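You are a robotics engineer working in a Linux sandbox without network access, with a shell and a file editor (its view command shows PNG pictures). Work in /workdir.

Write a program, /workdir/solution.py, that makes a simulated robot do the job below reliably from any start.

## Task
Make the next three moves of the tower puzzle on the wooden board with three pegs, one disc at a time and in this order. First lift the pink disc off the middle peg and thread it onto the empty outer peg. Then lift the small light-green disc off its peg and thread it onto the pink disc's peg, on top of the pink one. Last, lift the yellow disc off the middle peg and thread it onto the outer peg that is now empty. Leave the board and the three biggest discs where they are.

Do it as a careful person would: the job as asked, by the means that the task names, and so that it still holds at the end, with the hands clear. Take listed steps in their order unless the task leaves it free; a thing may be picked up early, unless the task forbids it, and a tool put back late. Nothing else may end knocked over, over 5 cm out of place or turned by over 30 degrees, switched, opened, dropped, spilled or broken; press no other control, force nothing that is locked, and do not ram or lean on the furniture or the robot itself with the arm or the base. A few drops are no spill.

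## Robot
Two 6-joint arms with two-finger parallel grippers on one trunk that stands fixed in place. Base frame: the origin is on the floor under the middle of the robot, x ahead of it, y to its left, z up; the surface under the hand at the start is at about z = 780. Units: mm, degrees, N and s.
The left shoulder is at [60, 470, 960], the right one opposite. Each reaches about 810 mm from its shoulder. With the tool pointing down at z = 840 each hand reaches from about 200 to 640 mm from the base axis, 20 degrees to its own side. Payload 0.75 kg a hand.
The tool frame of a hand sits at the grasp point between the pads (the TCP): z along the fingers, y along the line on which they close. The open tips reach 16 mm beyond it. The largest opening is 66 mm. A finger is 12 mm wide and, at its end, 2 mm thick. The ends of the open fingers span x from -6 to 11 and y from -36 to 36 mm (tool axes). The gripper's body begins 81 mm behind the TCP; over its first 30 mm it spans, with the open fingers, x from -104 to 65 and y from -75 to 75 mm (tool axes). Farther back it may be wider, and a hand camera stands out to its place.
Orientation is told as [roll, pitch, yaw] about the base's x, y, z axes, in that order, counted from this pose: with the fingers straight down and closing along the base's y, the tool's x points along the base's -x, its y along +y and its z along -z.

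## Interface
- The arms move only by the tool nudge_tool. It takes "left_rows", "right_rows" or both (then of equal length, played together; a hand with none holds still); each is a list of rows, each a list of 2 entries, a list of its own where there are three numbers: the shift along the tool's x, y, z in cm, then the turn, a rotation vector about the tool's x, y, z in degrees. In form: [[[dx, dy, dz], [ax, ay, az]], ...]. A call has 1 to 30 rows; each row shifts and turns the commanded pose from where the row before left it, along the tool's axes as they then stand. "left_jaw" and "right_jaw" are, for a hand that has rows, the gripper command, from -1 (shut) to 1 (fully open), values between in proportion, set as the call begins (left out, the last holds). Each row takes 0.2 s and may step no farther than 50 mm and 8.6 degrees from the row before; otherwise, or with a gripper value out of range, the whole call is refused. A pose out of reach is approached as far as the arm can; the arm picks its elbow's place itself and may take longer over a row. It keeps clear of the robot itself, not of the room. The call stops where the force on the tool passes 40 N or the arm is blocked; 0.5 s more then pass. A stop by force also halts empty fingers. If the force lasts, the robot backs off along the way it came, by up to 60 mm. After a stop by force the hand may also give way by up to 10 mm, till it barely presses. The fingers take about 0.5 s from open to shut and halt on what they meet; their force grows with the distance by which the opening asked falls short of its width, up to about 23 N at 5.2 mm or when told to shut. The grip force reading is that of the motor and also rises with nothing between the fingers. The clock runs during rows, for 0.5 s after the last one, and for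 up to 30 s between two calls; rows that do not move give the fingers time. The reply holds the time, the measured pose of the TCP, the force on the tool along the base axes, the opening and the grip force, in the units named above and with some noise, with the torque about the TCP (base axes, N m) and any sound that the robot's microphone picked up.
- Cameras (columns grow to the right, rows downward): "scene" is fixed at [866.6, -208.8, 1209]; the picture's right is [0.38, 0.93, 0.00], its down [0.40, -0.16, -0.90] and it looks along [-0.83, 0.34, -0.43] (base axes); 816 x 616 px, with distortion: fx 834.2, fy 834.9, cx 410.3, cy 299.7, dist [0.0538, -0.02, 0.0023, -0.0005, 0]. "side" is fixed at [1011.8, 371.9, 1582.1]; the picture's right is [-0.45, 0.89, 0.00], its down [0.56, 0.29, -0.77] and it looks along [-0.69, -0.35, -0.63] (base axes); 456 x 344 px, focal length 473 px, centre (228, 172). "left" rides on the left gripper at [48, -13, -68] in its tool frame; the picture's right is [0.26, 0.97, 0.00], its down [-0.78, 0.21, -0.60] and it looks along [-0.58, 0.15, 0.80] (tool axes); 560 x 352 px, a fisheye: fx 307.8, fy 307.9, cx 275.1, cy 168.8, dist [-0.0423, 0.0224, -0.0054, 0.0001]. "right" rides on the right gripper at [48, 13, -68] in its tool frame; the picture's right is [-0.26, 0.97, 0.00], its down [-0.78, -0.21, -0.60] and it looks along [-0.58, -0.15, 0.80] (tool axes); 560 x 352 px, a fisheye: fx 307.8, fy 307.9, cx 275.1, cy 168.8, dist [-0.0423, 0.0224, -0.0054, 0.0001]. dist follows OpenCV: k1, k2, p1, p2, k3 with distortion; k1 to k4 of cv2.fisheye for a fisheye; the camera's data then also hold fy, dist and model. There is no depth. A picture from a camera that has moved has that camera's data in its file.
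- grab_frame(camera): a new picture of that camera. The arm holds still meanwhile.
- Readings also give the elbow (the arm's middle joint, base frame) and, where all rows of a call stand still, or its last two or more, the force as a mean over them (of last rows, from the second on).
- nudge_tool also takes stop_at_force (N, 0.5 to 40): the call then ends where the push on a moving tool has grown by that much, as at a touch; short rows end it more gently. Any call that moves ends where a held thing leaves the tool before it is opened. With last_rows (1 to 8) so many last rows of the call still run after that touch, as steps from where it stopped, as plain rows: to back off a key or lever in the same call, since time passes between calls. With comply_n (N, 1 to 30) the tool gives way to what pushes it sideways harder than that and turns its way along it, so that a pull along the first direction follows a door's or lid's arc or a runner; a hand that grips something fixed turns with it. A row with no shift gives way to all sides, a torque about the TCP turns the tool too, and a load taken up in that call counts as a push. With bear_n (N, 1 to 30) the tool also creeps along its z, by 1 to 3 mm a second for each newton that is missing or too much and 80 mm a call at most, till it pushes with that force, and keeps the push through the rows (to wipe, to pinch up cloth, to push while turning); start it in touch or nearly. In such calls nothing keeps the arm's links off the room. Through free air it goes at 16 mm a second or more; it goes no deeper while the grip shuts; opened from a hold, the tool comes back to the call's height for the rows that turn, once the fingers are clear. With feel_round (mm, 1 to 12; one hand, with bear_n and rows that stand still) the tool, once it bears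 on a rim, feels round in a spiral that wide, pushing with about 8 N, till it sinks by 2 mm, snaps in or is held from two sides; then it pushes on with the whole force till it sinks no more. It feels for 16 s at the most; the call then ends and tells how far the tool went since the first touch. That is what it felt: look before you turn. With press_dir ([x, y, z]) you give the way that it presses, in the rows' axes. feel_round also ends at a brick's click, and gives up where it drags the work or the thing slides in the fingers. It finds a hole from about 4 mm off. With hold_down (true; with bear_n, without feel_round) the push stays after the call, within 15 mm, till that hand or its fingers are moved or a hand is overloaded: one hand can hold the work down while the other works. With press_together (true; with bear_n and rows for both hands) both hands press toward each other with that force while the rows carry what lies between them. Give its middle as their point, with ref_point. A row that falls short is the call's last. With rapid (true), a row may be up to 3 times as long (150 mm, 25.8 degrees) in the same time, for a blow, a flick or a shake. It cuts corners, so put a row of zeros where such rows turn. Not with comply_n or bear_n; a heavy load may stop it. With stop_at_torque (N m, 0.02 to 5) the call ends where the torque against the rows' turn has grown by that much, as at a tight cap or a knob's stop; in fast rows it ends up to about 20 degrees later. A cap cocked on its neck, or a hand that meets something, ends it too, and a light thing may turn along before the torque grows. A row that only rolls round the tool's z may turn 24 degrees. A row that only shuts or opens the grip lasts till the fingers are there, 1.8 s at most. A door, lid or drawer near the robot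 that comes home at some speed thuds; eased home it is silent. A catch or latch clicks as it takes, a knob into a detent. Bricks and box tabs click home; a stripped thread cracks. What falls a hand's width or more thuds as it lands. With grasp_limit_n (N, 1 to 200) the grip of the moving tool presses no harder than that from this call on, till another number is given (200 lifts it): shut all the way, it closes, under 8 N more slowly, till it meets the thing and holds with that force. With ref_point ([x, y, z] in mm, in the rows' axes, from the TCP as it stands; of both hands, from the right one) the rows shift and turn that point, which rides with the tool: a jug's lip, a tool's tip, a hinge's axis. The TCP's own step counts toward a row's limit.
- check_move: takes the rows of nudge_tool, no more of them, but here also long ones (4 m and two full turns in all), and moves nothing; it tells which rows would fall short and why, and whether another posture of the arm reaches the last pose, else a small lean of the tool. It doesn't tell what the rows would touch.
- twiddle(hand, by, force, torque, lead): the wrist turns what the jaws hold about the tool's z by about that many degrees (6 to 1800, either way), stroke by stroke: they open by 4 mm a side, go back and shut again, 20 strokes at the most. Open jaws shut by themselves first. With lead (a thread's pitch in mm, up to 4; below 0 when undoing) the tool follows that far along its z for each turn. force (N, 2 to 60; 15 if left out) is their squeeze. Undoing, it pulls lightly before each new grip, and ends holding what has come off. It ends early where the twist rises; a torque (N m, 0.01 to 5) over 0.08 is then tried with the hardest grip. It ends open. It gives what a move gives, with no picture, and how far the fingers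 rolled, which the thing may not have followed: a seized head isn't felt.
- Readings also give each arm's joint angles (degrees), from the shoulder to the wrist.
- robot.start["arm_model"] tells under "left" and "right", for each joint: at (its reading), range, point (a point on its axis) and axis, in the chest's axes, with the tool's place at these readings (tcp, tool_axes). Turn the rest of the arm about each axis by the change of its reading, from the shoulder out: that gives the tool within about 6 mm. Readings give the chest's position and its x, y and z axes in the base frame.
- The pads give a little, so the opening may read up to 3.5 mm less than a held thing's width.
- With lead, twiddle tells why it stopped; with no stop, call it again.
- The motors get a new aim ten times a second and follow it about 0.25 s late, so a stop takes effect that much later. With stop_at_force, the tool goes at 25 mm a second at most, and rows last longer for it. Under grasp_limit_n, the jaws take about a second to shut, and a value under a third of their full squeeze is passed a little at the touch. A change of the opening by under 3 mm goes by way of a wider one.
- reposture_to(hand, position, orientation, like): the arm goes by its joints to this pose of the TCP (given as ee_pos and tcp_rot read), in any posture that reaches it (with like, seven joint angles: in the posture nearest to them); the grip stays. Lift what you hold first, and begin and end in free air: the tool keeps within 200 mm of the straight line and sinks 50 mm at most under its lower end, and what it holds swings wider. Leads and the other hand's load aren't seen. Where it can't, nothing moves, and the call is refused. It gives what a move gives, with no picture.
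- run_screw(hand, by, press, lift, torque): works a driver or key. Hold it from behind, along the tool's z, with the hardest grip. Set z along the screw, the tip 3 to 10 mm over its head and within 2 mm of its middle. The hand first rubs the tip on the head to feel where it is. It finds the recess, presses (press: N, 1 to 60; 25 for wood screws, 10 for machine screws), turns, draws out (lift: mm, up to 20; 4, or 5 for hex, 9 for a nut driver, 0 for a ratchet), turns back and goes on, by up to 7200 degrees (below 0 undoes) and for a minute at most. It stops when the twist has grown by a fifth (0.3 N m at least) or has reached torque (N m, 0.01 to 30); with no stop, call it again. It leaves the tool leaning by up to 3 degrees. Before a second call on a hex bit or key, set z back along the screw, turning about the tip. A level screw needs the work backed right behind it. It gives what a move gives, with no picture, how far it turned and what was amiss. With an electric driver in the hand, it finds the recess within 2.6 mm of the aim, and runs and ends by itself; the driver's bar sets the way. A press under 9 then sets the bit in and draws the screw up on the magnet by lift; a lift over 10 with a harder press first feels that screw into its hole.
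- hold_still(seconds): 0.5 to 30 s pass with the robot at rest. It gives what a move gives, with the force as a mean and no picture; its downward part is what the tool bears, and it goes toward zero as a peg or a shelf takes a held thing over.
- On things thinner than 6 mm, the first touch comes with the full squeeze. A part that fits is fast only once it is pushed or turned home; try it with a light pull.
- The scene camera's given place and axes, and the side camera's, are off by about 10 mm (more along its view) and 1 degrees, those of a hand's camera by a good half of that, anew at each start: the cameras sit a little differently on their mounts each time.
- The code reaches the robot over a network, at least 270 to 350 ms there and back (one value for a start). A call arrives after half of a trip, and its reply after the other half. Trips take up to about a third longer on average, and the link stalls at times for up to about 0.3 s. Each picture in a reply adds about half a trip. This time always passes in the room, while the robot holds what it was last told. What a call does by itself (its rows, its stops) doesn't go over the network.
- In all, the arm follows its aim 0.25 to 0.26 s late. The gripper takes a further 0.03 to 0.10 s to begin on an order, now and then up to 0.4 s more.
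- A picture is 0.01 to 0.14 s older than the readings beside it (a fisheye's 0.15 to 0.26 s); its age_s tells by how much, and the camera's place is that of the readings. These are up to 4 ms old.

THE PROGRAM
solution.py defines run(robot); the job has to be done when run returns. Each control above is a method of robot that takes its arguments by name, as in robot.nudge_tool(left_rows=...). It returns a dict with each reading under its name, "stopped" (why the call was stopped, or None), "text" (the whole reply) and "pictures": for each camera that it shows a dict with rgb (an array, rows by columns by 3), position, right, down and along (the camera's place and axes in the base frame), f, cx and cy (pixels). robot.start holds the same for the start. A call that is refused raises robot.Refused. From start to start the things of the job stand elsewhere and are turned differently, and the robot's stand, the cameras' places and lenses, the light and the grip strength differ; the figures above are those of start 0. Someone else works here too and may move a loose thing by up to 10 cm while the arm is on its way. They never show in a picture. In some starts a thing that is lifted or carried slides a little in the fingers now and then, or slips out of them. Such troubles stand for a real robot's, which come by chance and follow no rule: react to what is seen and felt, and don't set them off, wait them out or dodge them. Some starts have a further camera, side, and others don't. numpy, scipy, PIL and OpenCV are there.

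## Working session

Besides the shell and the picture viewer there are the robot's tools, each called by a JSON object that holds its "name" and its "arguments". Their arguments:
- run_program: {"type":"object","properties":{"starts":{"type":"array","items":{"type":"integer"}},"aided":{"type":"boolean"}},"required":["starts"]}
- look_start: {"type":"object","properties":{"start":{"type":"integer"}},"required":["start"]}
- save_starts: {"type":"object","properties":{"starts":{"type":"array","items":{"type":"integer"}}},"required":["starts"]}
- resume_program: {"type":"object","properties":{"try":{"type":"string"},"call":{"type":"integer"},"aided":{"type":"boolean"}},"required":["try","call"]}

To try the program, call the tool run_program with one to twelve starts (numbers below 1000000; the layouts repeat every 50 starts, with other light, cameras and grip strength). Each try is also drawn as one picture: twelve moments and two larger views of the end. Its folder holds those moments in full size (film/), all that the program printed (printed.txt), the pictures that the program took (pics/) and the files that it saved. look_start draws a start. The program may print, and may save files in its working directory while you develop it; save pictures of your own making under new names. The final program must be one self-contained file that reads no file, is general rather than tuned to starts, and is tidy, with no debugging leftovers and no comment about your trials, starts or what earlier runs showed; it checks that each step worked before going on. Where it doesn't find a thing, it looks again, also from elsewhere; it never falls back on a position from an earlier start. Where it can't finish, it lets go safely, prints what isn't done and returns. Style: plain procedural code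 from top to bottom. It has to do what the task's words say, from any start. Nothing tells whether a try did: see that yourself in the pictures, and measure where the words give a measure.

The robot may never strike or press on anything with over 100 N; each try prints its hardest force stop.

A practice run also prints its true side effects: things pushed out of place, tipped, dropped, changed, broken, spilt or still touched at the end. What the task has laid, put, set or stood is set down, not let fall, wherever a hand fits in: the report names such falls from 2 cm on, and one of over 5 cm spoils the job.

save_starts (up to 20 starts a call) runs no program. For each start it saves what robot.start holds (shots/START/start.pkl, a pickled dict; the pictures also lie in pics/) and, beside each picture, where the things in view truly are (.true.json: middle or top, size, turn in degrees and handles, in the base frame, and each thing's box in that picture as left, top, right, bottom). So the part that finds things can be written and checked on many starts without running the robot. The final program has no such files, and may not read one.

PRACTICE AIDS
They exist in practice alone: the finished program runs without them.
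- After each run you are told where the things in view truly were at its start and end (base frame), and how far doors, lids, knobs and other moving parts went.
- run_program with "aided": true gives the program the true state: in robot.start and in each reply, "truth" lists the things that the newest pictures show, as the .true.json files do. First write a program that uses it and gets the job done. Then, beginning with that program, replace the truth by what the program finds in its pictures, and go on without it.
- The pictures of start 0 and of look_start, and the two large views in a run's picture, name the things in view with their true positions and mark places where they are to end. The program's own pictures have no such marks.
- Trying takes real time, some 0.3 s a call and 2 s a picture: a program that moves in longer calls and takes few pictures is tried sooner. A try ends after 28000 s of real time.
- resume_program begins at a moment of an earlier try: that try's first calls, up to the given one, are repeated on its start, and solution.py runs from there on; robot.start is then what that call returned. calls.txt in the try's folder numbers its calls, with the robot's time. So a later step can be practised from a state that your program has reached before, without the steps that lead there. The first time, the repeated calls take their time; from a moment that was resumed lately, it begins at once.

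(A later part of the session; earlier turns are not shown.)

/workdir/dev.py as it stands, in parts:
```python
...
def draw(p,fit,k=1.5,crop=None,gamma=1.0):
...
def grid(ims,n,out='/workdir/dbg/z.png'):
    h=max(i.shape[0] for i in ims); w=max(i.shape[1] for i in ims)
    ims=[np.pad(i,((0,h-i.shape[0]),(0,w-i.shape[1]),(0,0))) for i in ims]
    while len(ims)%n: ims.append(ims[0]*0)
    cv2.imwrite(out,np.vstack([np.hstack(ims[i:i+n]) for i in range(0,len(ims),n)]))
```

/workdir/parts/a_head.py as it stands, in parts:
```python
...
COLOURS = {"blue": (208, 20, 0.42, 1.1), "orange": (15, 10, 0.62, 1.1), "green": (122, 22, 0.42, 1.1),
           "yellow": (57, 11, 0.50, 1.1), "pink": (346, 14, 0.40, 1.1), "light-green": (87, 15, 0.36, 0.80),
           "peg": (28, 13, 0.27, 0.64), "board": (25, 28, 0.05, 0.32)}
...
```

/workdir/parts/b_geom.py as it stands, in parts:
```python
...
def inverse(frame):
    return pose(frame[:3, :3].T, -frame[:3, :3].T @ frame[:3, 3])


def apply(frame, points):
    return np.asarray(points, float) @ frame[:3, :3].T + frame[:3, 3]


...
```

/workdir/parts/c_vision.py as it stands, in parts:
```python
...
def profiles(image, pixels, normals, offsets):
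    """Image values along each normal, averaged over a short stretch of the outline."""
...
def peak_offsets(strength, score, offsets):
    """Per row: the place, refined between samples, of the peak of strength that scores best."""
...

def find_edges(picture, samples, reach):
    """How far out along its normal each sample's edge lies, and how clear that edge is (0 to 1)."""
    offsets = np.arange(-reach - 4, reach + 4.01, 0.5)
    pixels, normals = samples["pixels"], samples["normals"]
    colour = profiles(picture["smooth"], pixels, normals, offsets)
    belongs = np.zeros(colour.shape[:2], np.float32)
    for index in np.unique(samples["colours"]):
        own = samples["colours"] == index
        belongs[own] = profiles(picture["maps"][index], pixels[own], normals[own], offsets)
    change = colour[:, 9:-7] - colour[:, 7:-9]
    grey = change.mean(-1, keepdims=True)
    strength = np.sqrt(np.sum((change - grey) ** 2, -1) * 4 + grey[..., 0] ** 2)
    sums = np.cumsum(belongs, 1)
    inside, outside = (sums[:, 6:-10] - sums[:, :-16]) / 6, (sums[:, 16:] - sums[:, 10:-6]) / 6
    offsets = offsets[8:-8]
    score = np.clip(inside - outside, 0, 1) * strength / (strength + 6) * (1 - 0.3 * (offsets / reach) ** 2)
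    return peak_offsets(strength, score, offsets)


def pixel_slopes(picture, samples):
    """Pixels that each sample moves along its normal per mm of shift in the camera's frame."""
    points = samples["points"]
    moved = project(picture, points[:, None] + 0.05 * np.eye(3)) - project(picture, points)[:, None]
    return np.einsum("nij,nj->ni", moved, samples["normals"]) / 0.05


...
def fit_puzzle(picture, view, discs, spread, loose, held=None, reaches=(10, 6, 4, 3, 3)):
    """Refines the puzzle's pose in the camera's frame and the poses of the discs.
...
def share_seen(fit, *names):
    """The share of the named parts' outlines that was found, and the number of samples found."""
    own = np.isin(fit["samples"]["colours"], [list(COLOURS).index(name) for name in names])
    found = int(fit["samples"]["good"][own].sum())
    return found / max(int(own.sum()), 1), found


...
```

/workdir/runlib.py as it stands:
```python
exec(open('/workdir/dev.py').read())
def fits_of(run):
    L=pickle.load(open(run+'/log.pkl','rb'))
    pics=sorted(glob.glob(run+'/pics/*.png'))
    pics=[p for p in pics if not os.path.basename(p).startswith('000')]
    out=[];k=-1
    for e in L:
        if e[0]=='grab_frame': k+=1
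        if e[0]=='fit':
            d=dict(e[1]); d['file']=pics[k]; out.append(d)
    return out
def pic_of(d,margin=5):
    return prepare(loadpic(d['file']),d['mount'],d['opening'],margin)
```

View /workdir/dbg/z.png

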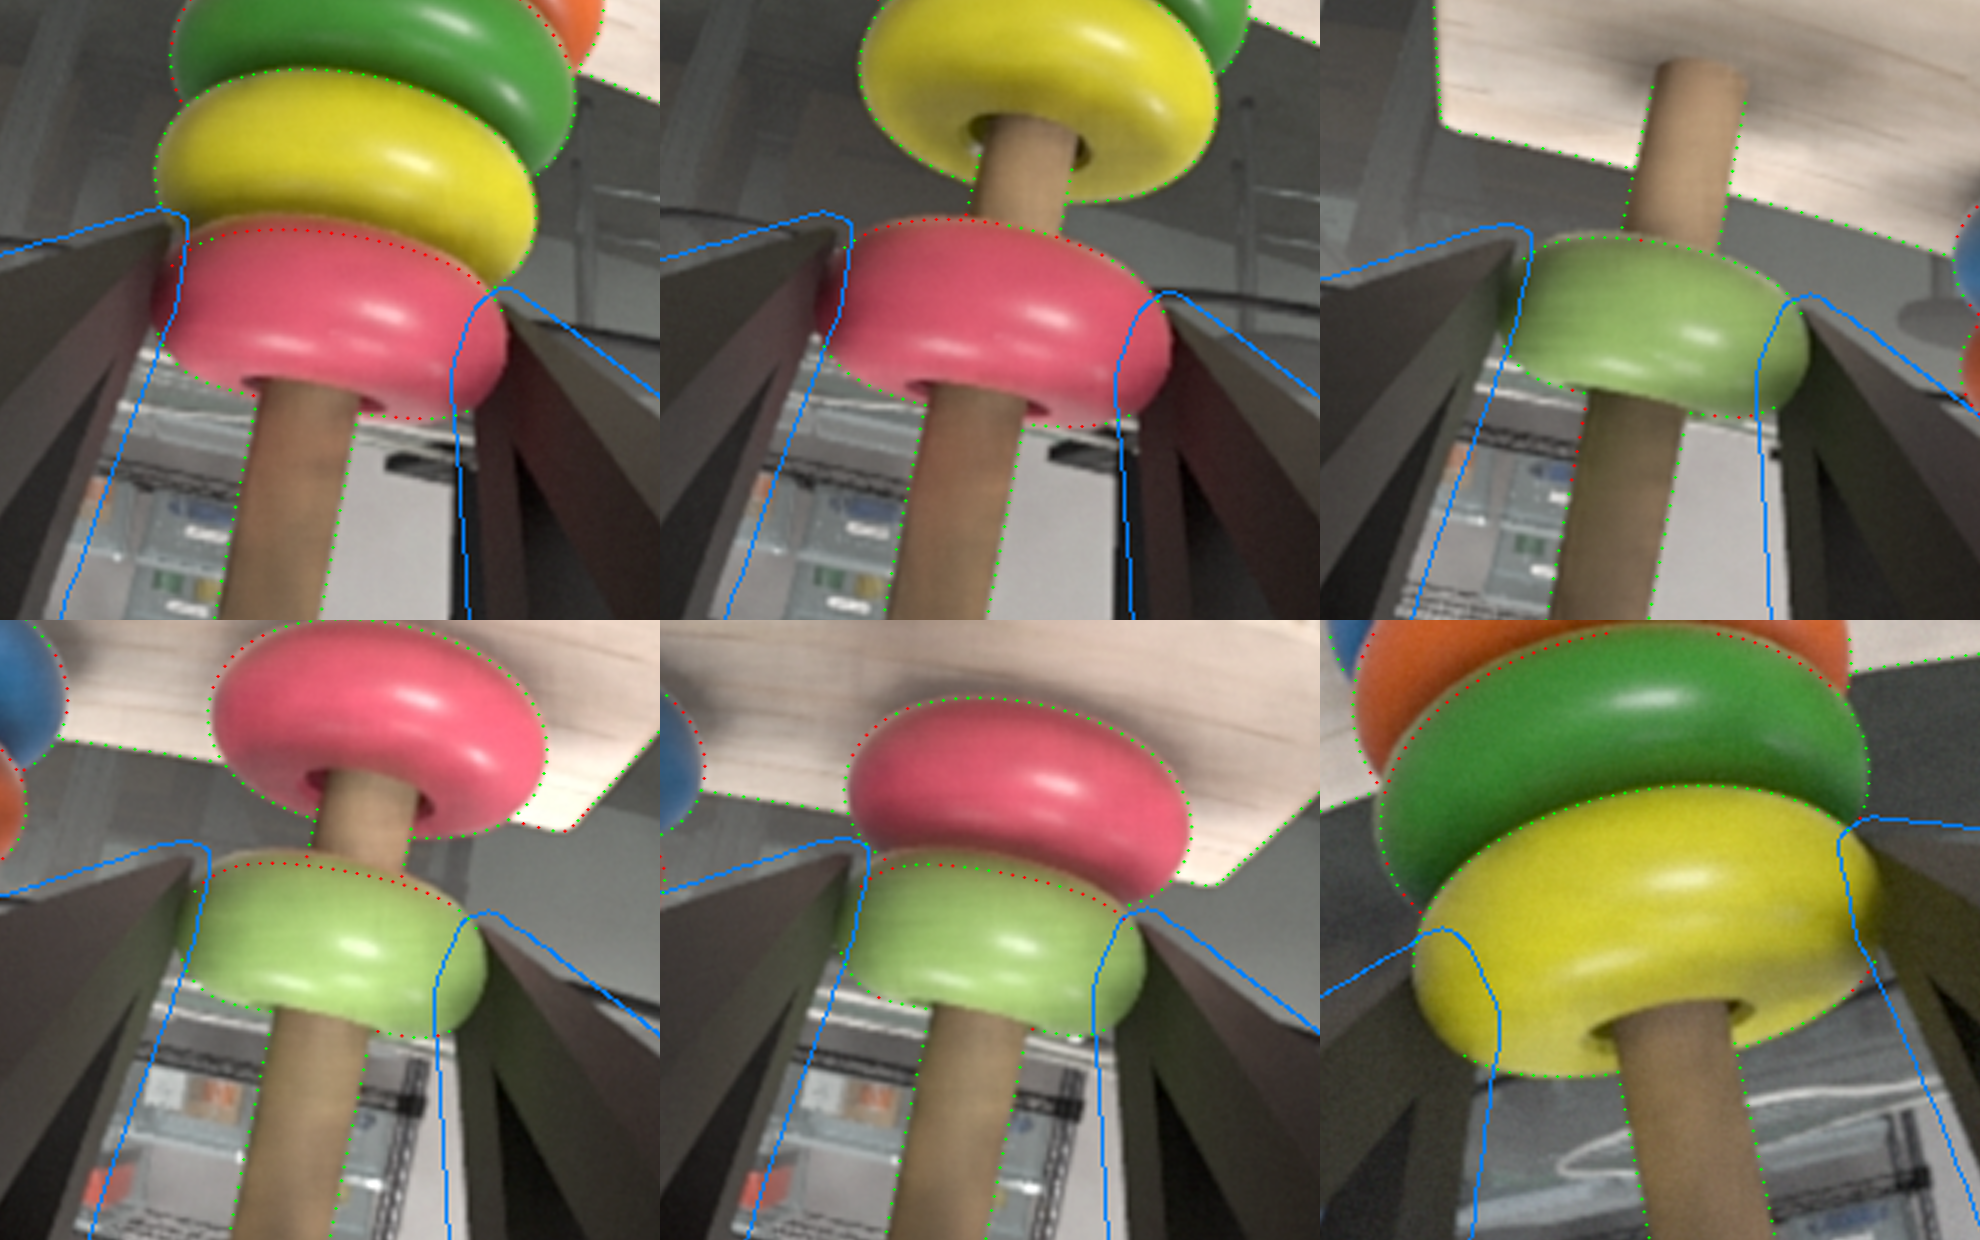

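```bash
cd /workdir && cp -r parts parts_v1 && python3 - <<'E'
s=open('parts/c_vision.py').read()
old=s[s.index('def find_edges'):s.index('def pixel_slopes')]
new='''def find_edges(picture, samples, reach):
    """How far out along its normal each sample's edge lies, and how clear that edge is (0 to 1).

    A disc's very rim mirrors what is near it, so its colour is also looked for a little deeper in.
    """
    offsets = np.arange(-reach - 8, reach + 8.01, 0.5)
    pixels, normals = samples["pixels"], samples["normals"]
    colour = profiles(picture["smooth"], pixels, normals, offsets)
    belongs = np.zeros(colour.shape[:2], np.float32)
    for index in np.unique(samples["colours"]):
        own = samples["colours"] == index
        belongs[own] = profiles(picture["maps"][index], pixels[own], normals[own], offsets)
    change = colour[:, 17:-15] - colour[:, 15:-17]
    grey = change.mean(-1, keepdims=True)
    strength = np.sqrt(np.sum((change - grey) ** 2, -1) * 4 + grey[..., 0] ** 2)
    sums = np.cumsum(belongs, 1)
    deep, inside = (sums[:, 6:-26] - sums[:, :-32]) / 6, (sums[:, 14:-18] - sums[:, 8:-24]) / 6
    outside = (sums[:, 24:-8] - sums[:, 18:-14]) / 6
    offsets = offsets[16:-16]
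    score = (np.clip(np.maximum(inside, 0.6 * deep + 0.4 * inside) - outside, 0, 1)
             * strength / (strength + 8) * (1 - 0.3 * (offsets / reach) ** 2))
    return peak_offsets(strength, score, offsets)


'''
open('parts/c_vision.py','w').write(s.replace(old,new))
E
cat > refit.py <<'E'
exec(open('/workdir/runlib.py').read())
np.set_printoptions(precision=1)
F=fits_of(sys.argv[1])
q=[]
for d in F:
    if d['fit'] is None: continue
    p=pic_of(d); h=d['held']
    fit=fit_puzzle(p,d['view'] if d['call'] not in (5,98) else d['fit']['view'],d['discs'],(5,2),{h:(3,3,6)} if h else {},h)
    q.append((fit['samples']['good'].mean(),share_seen(fit,'peg')[0],share_seen(fit,h)[0] if h else np.nan))
    if h:
        f=d['mount']@fit['view']@fit['discs'][h]; g=fit['discs'][h]
        print(d['call'],h[:4],'q%.2f p%.2f d%.2f'%q[-1],g[:3,3],'hand',f[:3,3],np.degrees(np.arctan2(-f[0,2],-f[2,2])).round(1),np.degrees(f[1,2]).round(1))
print(np.nanmean(q,0).round(3).tolist(),np.nanmin(q,0).round(3).tolist())
E
time python3 refit.py runs/005_start0
```

```text
18 pink q0.95 p0.97 d0.82 [ 1.4  0.8 68.6] hand [ 3.4  0.4 11. ] 45.0 0.3
20 pink q0.99 p0.99 d1.00 [-0.3  0.  84.9] hand [ 3.5  0.4 10.8] 44.5 -0.0
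22 pink q1.00 p1.00 d1.00 [ -0.5   0.  102.9] hand [ 3.6  0.4 10.5] 44.7 -0.4
24 pink q0.99 p0.99 d1.00 [ -0.2  -0.5 119.7] hand [ 3.6  0.3 10.7] 44.9 -0.1
26 pink q0.99 p0.98 d1.00 [ -0.2   0.1 138. ] hand [ 3.4  0.3 10.9] 44.6 0.1
28 pink q1.00 p1.00 d1.00 [  0.2   0.  155.3] hand [ 3.2  0.4 11.3] 44.1 0.1
30 pink q1.00 p1.00 d1.00 [ -2.4  68.3 156.3] hand [ 3.3  0.4 11.1] 44.3 -0.1
32 pink q1.00 p1.00 d1.00 [  0.2  67.6 147. ] hand [ 3.4  0.3 11. ] 44.4 -0.1
34 pink q1.00 p1.00 d1.00 [ -0.4  67.6 125.1] hand [ 3.5  0.3 10.7] 44.9 -0.1
36 pink q1.00 p0.99 d1.00 [-0.1 67.  99. ] hand [ 3.3  0.3 10.9] 44.2 -0.0
38 pink q0.99 p1.00 d0.98 [-0.  68.1 71. ] hand [ 3.4  0.3 10.9] 44.6 -0.0
40 pink q0.92 p0.94 d1.00 [ 0.1 68.2 44.7] hand [ 3.4  0.3 10.9] 44.3 -0.2
42 pink q0.87 p0.84 d1.00 [ 0.4 68.8 16.3] hand [ 3.   0.4 11.3] 44.6 -0.0
44 pink q0.91 p0.83 d1.00 [ 0.3 67.   8.8] hand [ 3.4  0.3 10.9] 44.5 -0.2
60 ligh q0.77 p0.67 d0.90 [  1.9 -67.1   8.1] hand [ 3.8  0.6 11.7] 51.0 0.9
62 ligh q0.80 p0.77 d0.93 [  2.1 -67.6  30.7] hand [ 3.7  0.4 12. ] 51.3 1.3
64 ligh q0.91 p0.88 d0.98 [ -0.6 -68.6  67. ] hand [ 4.3  0.2 11. ] 50.4 -1.0
66 ligh q0.96 p0.96 d1.00 [  1.9 -67.5  97.1] hand [ 4.   0.4 11.3] 49.7 -0.6
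68 ligh q0.98 p0.98 d0.98 [  0.6 -67.4 126.6] hand [ 3.9  0.4 11.4] 49.1 -0.4
70 ligh q0.98 p0.98 d0.98 [  0.1 -68.2 154.2] hand [ 4.   0.3 11.3] 49.1 -0.6
72 ligh q1.00 p1.00 d1.00 [ -3.5  70.7 158.2] hand [ 3.9  0.3 11.3] 49.2 -1.4
74 ligh q1.00 p1.00 d1.00 [ -0.6  70.2 144. ] hand [ 3.9  0.4 11.3] 49.2 -1.2
76 ligh q1.00 p1.00 d1.00 [  0.5  66.6 146.2] hand [ 4.   0.3 11.3] 49.1 -1.3
78 ligh q1.00 p1.00 d1.00 [  0.6  67.6 148.8] hand [ 3.9  0.4 11.4] 49.0 -1.2
80 ligh q0.99 p1.00 d0.98 [ -0.   68.1 124.8] hand [ 4.   0.4 11.1] 49.3 -1.2
82 ligh q1.00 p1.00 d1.00 [ -0.2  67.8 100.7] hand [ 4.1  0.3 11. ] 49.4 -1.1
84 ligh q0.97 p0.99 d1.00 [ 0.5 69.  78.3] hand [ 3.9  0.4 11.3] 49.2 -1.1
86 ligh q0.94 p0.99 d0.98 [-0.3 68.2 55. ] hand [ 4.1  0.4 11.2] 49.9 -1.0
88 ligh q0.84 p0.85 d0.79 [ 0.2 67.4 33.6] hand [ 3.6  0.6 11.7] 50.7 -0.2
90 ligh q0.81 p0.83 d0.65 [ 1.  68.1 23.7] hand [ 2.9  1.2 12.6] 56.7 1.4
111 yell q0.95 p0.94 d0.99 [-1.6 -0.1 54. ] hand [ 5.4 -0.2  8.8] 44.7 0.2
113 yell q0.94 p0.96 d1.00 [ 0.1 -1.4 59.8] hand [ 5.4 -0.3  8.8] 44.5 0.1
115 yell q1.00 p1.00 d1.00 [-0.6  0.  94.3] hand [ 5.4 -0.3  8.9] 44.6 0.2
117 yell q1.00 p0.99 d1.00 [  1.   -1.2 114.3] hand [ 5.4 -0.3  8.8] 44.7 0.2
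119 yell q1.00 p1.00 d1.00 [ -0.1  -0.6 135.1] hand [ 5.4 -0.2  8.8] 44.7 0.1
121 yell q1.00 p1.00 d1.00 [ -0.7   0.1 154.4] hand [ 5.4 -0.3  9. ] 44.5 0.3
123 yell q0.99 p1.00 d0.99 [ -0.5 -67.3 159.2] hand [ 5.4 -0.2  8.7] 44.8 0.2
125 yell q0.98 p1.00 d0.96 [ -0.9 -67.4 146.1] hand [ 5.4 -0.1  8.6] 45.1 0.1
127 yell q0.98 p1.00 d0.96 [  0.  -67.5 148.7] hand [ 5.4 -0.1  8.6] 45.0 0.1
129 yell q0.98 p0.97 d1.00 [  0.2 -68.5 125. ] hand [ 5.4 -0.2  8.7] 45.0 0.2
131 yell q0.98 p0.97 d0.97 [ -0.5 -68.   98.6] hand [ 5.3 -0.2  8.8] 44.7 0.1
133 yell q0.95 p0.95 d0.93 [  0.  -68.8  70.7] hand [ 5.4 -0.2  8.8] 44.7 0.2
135 yell q0.91 p0.98 d0.94 [  0.3 -68.2  44.3] hand [ 5.3 -0.3  8.9] 44.4 0.2
137 yell q0.84 p0.79 d0.97 [  0.5 -68.1  17.3] hand [ 5.1 -0.3  9.3] 44.3 0.1
139 yell q0.87 p0.76 d0.99 [ -0.8 -68.4   9. ] hand [ 5.4 -0.3  8.7] 44.9 -0.0
[0.95, 0.945, 0.971] [0.771, 0.667, 0.651]
real	0m5.449s
user	0m5.401s
sys	0m0.127s
```

```bash
cd /workdir && cat > shape.py <<'E'
exec(open('/workdir/runlib.py').read())
names=list(COLOURS)
# params: per disc: radius ; common: 4 knots of support fn (22,45,67,90 deg) ; per-disc z offset; peg radius, peg top, peg 45deg; board x,y,thick; pixel bias
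P=['r_'+n for n in names[:6]]+['k22','k45','k67','k90']+['z_'+n for n in names[:6]]+['pegr','peg45','pegtop','bx','by','bt','px','pegtaper']
H=np.zeros((len(P),)*2);g=np.zeros(len(P))
for run in sys.argv[1:]:
  for d in fits_of(run):
    if d['fit'] is None: continue
    p=pic_of(d); h=d['held']
    fit=fit_puzzle(p,d['fit']['view'],d['fit']['discs'],(5,2),{h:(3,3,6)} if h else {},h,(4,3,3))
    if fit is None: continue
    s=fit['samples']; view=fit['view']; along=pixel_slopes(p,s); k=np.linalg.norm(along,axis=1); n=along@view[:3,:3]/k[:,None]
    pts=apply(inverse(view),s['points'])
    J=np.zeros((len(k),len(P))); A=np.zeros((len(k),6+5*6)); A[:,:6]=np.c_[along,np.cross(s['points'],along)]
    sig=[50]*3+[1]*3
    el=np.degrees(np.arcsin(np.abs(n[:,2])))
    for i,nm in enumerate(names[:6]):
        o=s['colours']==i
        J[o,i]=np.hypot(n[o,0],n[o,1]); 
        for j in range(4): J[o,6+j]=np.clip(1-np.abs(el[o]-22.5*(j+1))/22.5,0,1)
        if nm!=h and nm in ('blue','orange','green','yellow') : J[o,10+i]=n[o,2]
        push=along[o]@view[:3,:3]; arm=pts[o]-fit['discs'][nm][:3,3]
        A[o,6+5*i:11+5*i]=np.c_[push,np.cross(arm,push)[:,:2]]
        sig+=[3,3,3,.1,.1] if nm==h else [1,1,.05,.001,.001]
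    o=s['colours']==6
    J[o,16]=np.hypot(n[o,0],n[o,1]); J[o,17]=np.clip(1-np.abs(el[o]-45)/45,0,1); J[o,18]=np.clip(n[o,2],0,1)*(pts[o,2]>120); J[o,23]=(pts[o,2]-66)/66
    o=s['colours']==7
    J[o,19]=np.abs(n[o,0]);J[o,20]=np.abs(n[o,1]);J[o,21]=np.clip(-n[o,2],0,1)*(pts[o,2]<-6)
    J*=k[:,None]; J[:,22]=1
    m,clear=find_edges(p,s,3); w=np.clip(clear-.15,0,.6)/(1+(s['misses']/1.5)**2)**2
    AA=A.T*w@A+np.diag(1/np.square(sig)); AJ=A.T*w@J; S=np.linalg.solve(AA,AJ)
    H+=J.T*w@J-AJ.T@S; g+=J.T*w@s['misses']-S.T@(A.T*w@s['misses'])
x=np.linalg.solve(H+np.eye(len(P))*1,g); e=np.sqrt(np.diag(np.linalg.inv(H+np.eye(len(P)))))
print({a:(round(float(b),2),round(float(c),2)) for a,b,c in zip(P,x,e)})
E
python3 shape.py runs/005_start0
python3 - <<'E'
exec(open('/workdir/runlib.py').read())
F=fits_of('runs/005_start0')
ims=[]
for d in F:
    if d['call'] in (58,90,139,44):
        p=pic_of(d); h=d['held']
        fit=fit_puzzle(p,d['view'],d['discs'],(5,2),{h:(3,3,6)} if h else {},h)
        ims.append(draw(p,fit,1.75,gamma=0.8))
grid(ims,2)
E
```

```text
{'r_blue': (-0.33, 0.09), 'r_orange': (-0.38, 0.08), 'r_green': (-0.27, 0.07), 'r_yellow': (-0.16, 0.06), 'r_pink': (-0.46, 0.07), 'r_light-green': (-0.38, 0.09), 'k22': (0.03, 0.04), 'k45': (0.06, 0.03), 'k67': (0.03, 0.03), 'k90': (-0.12, 0.07), 'z_blue': (-0.09, 0.1), 'z_orange': (-0.08, 0.09), 'z_green': (-0.17, 0.12), 'z_yellow': (-0.0, 0.1), 'z_pink': (0.0, 1.0), 'z_light-green': (0.0, 1.0), 'pegr': (-0.17, 0.02), 'peg45': (-0.1, 0.07), 'pegtop': (-0.33, 0.11), 'bx': (-0.0, 0.1), 'by': (-0.43, 0.07), 'bt': (0.16, 0.12), 'px': (0.25, 0.06), 'pegtaper': (-0.01, 0.01)}
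```

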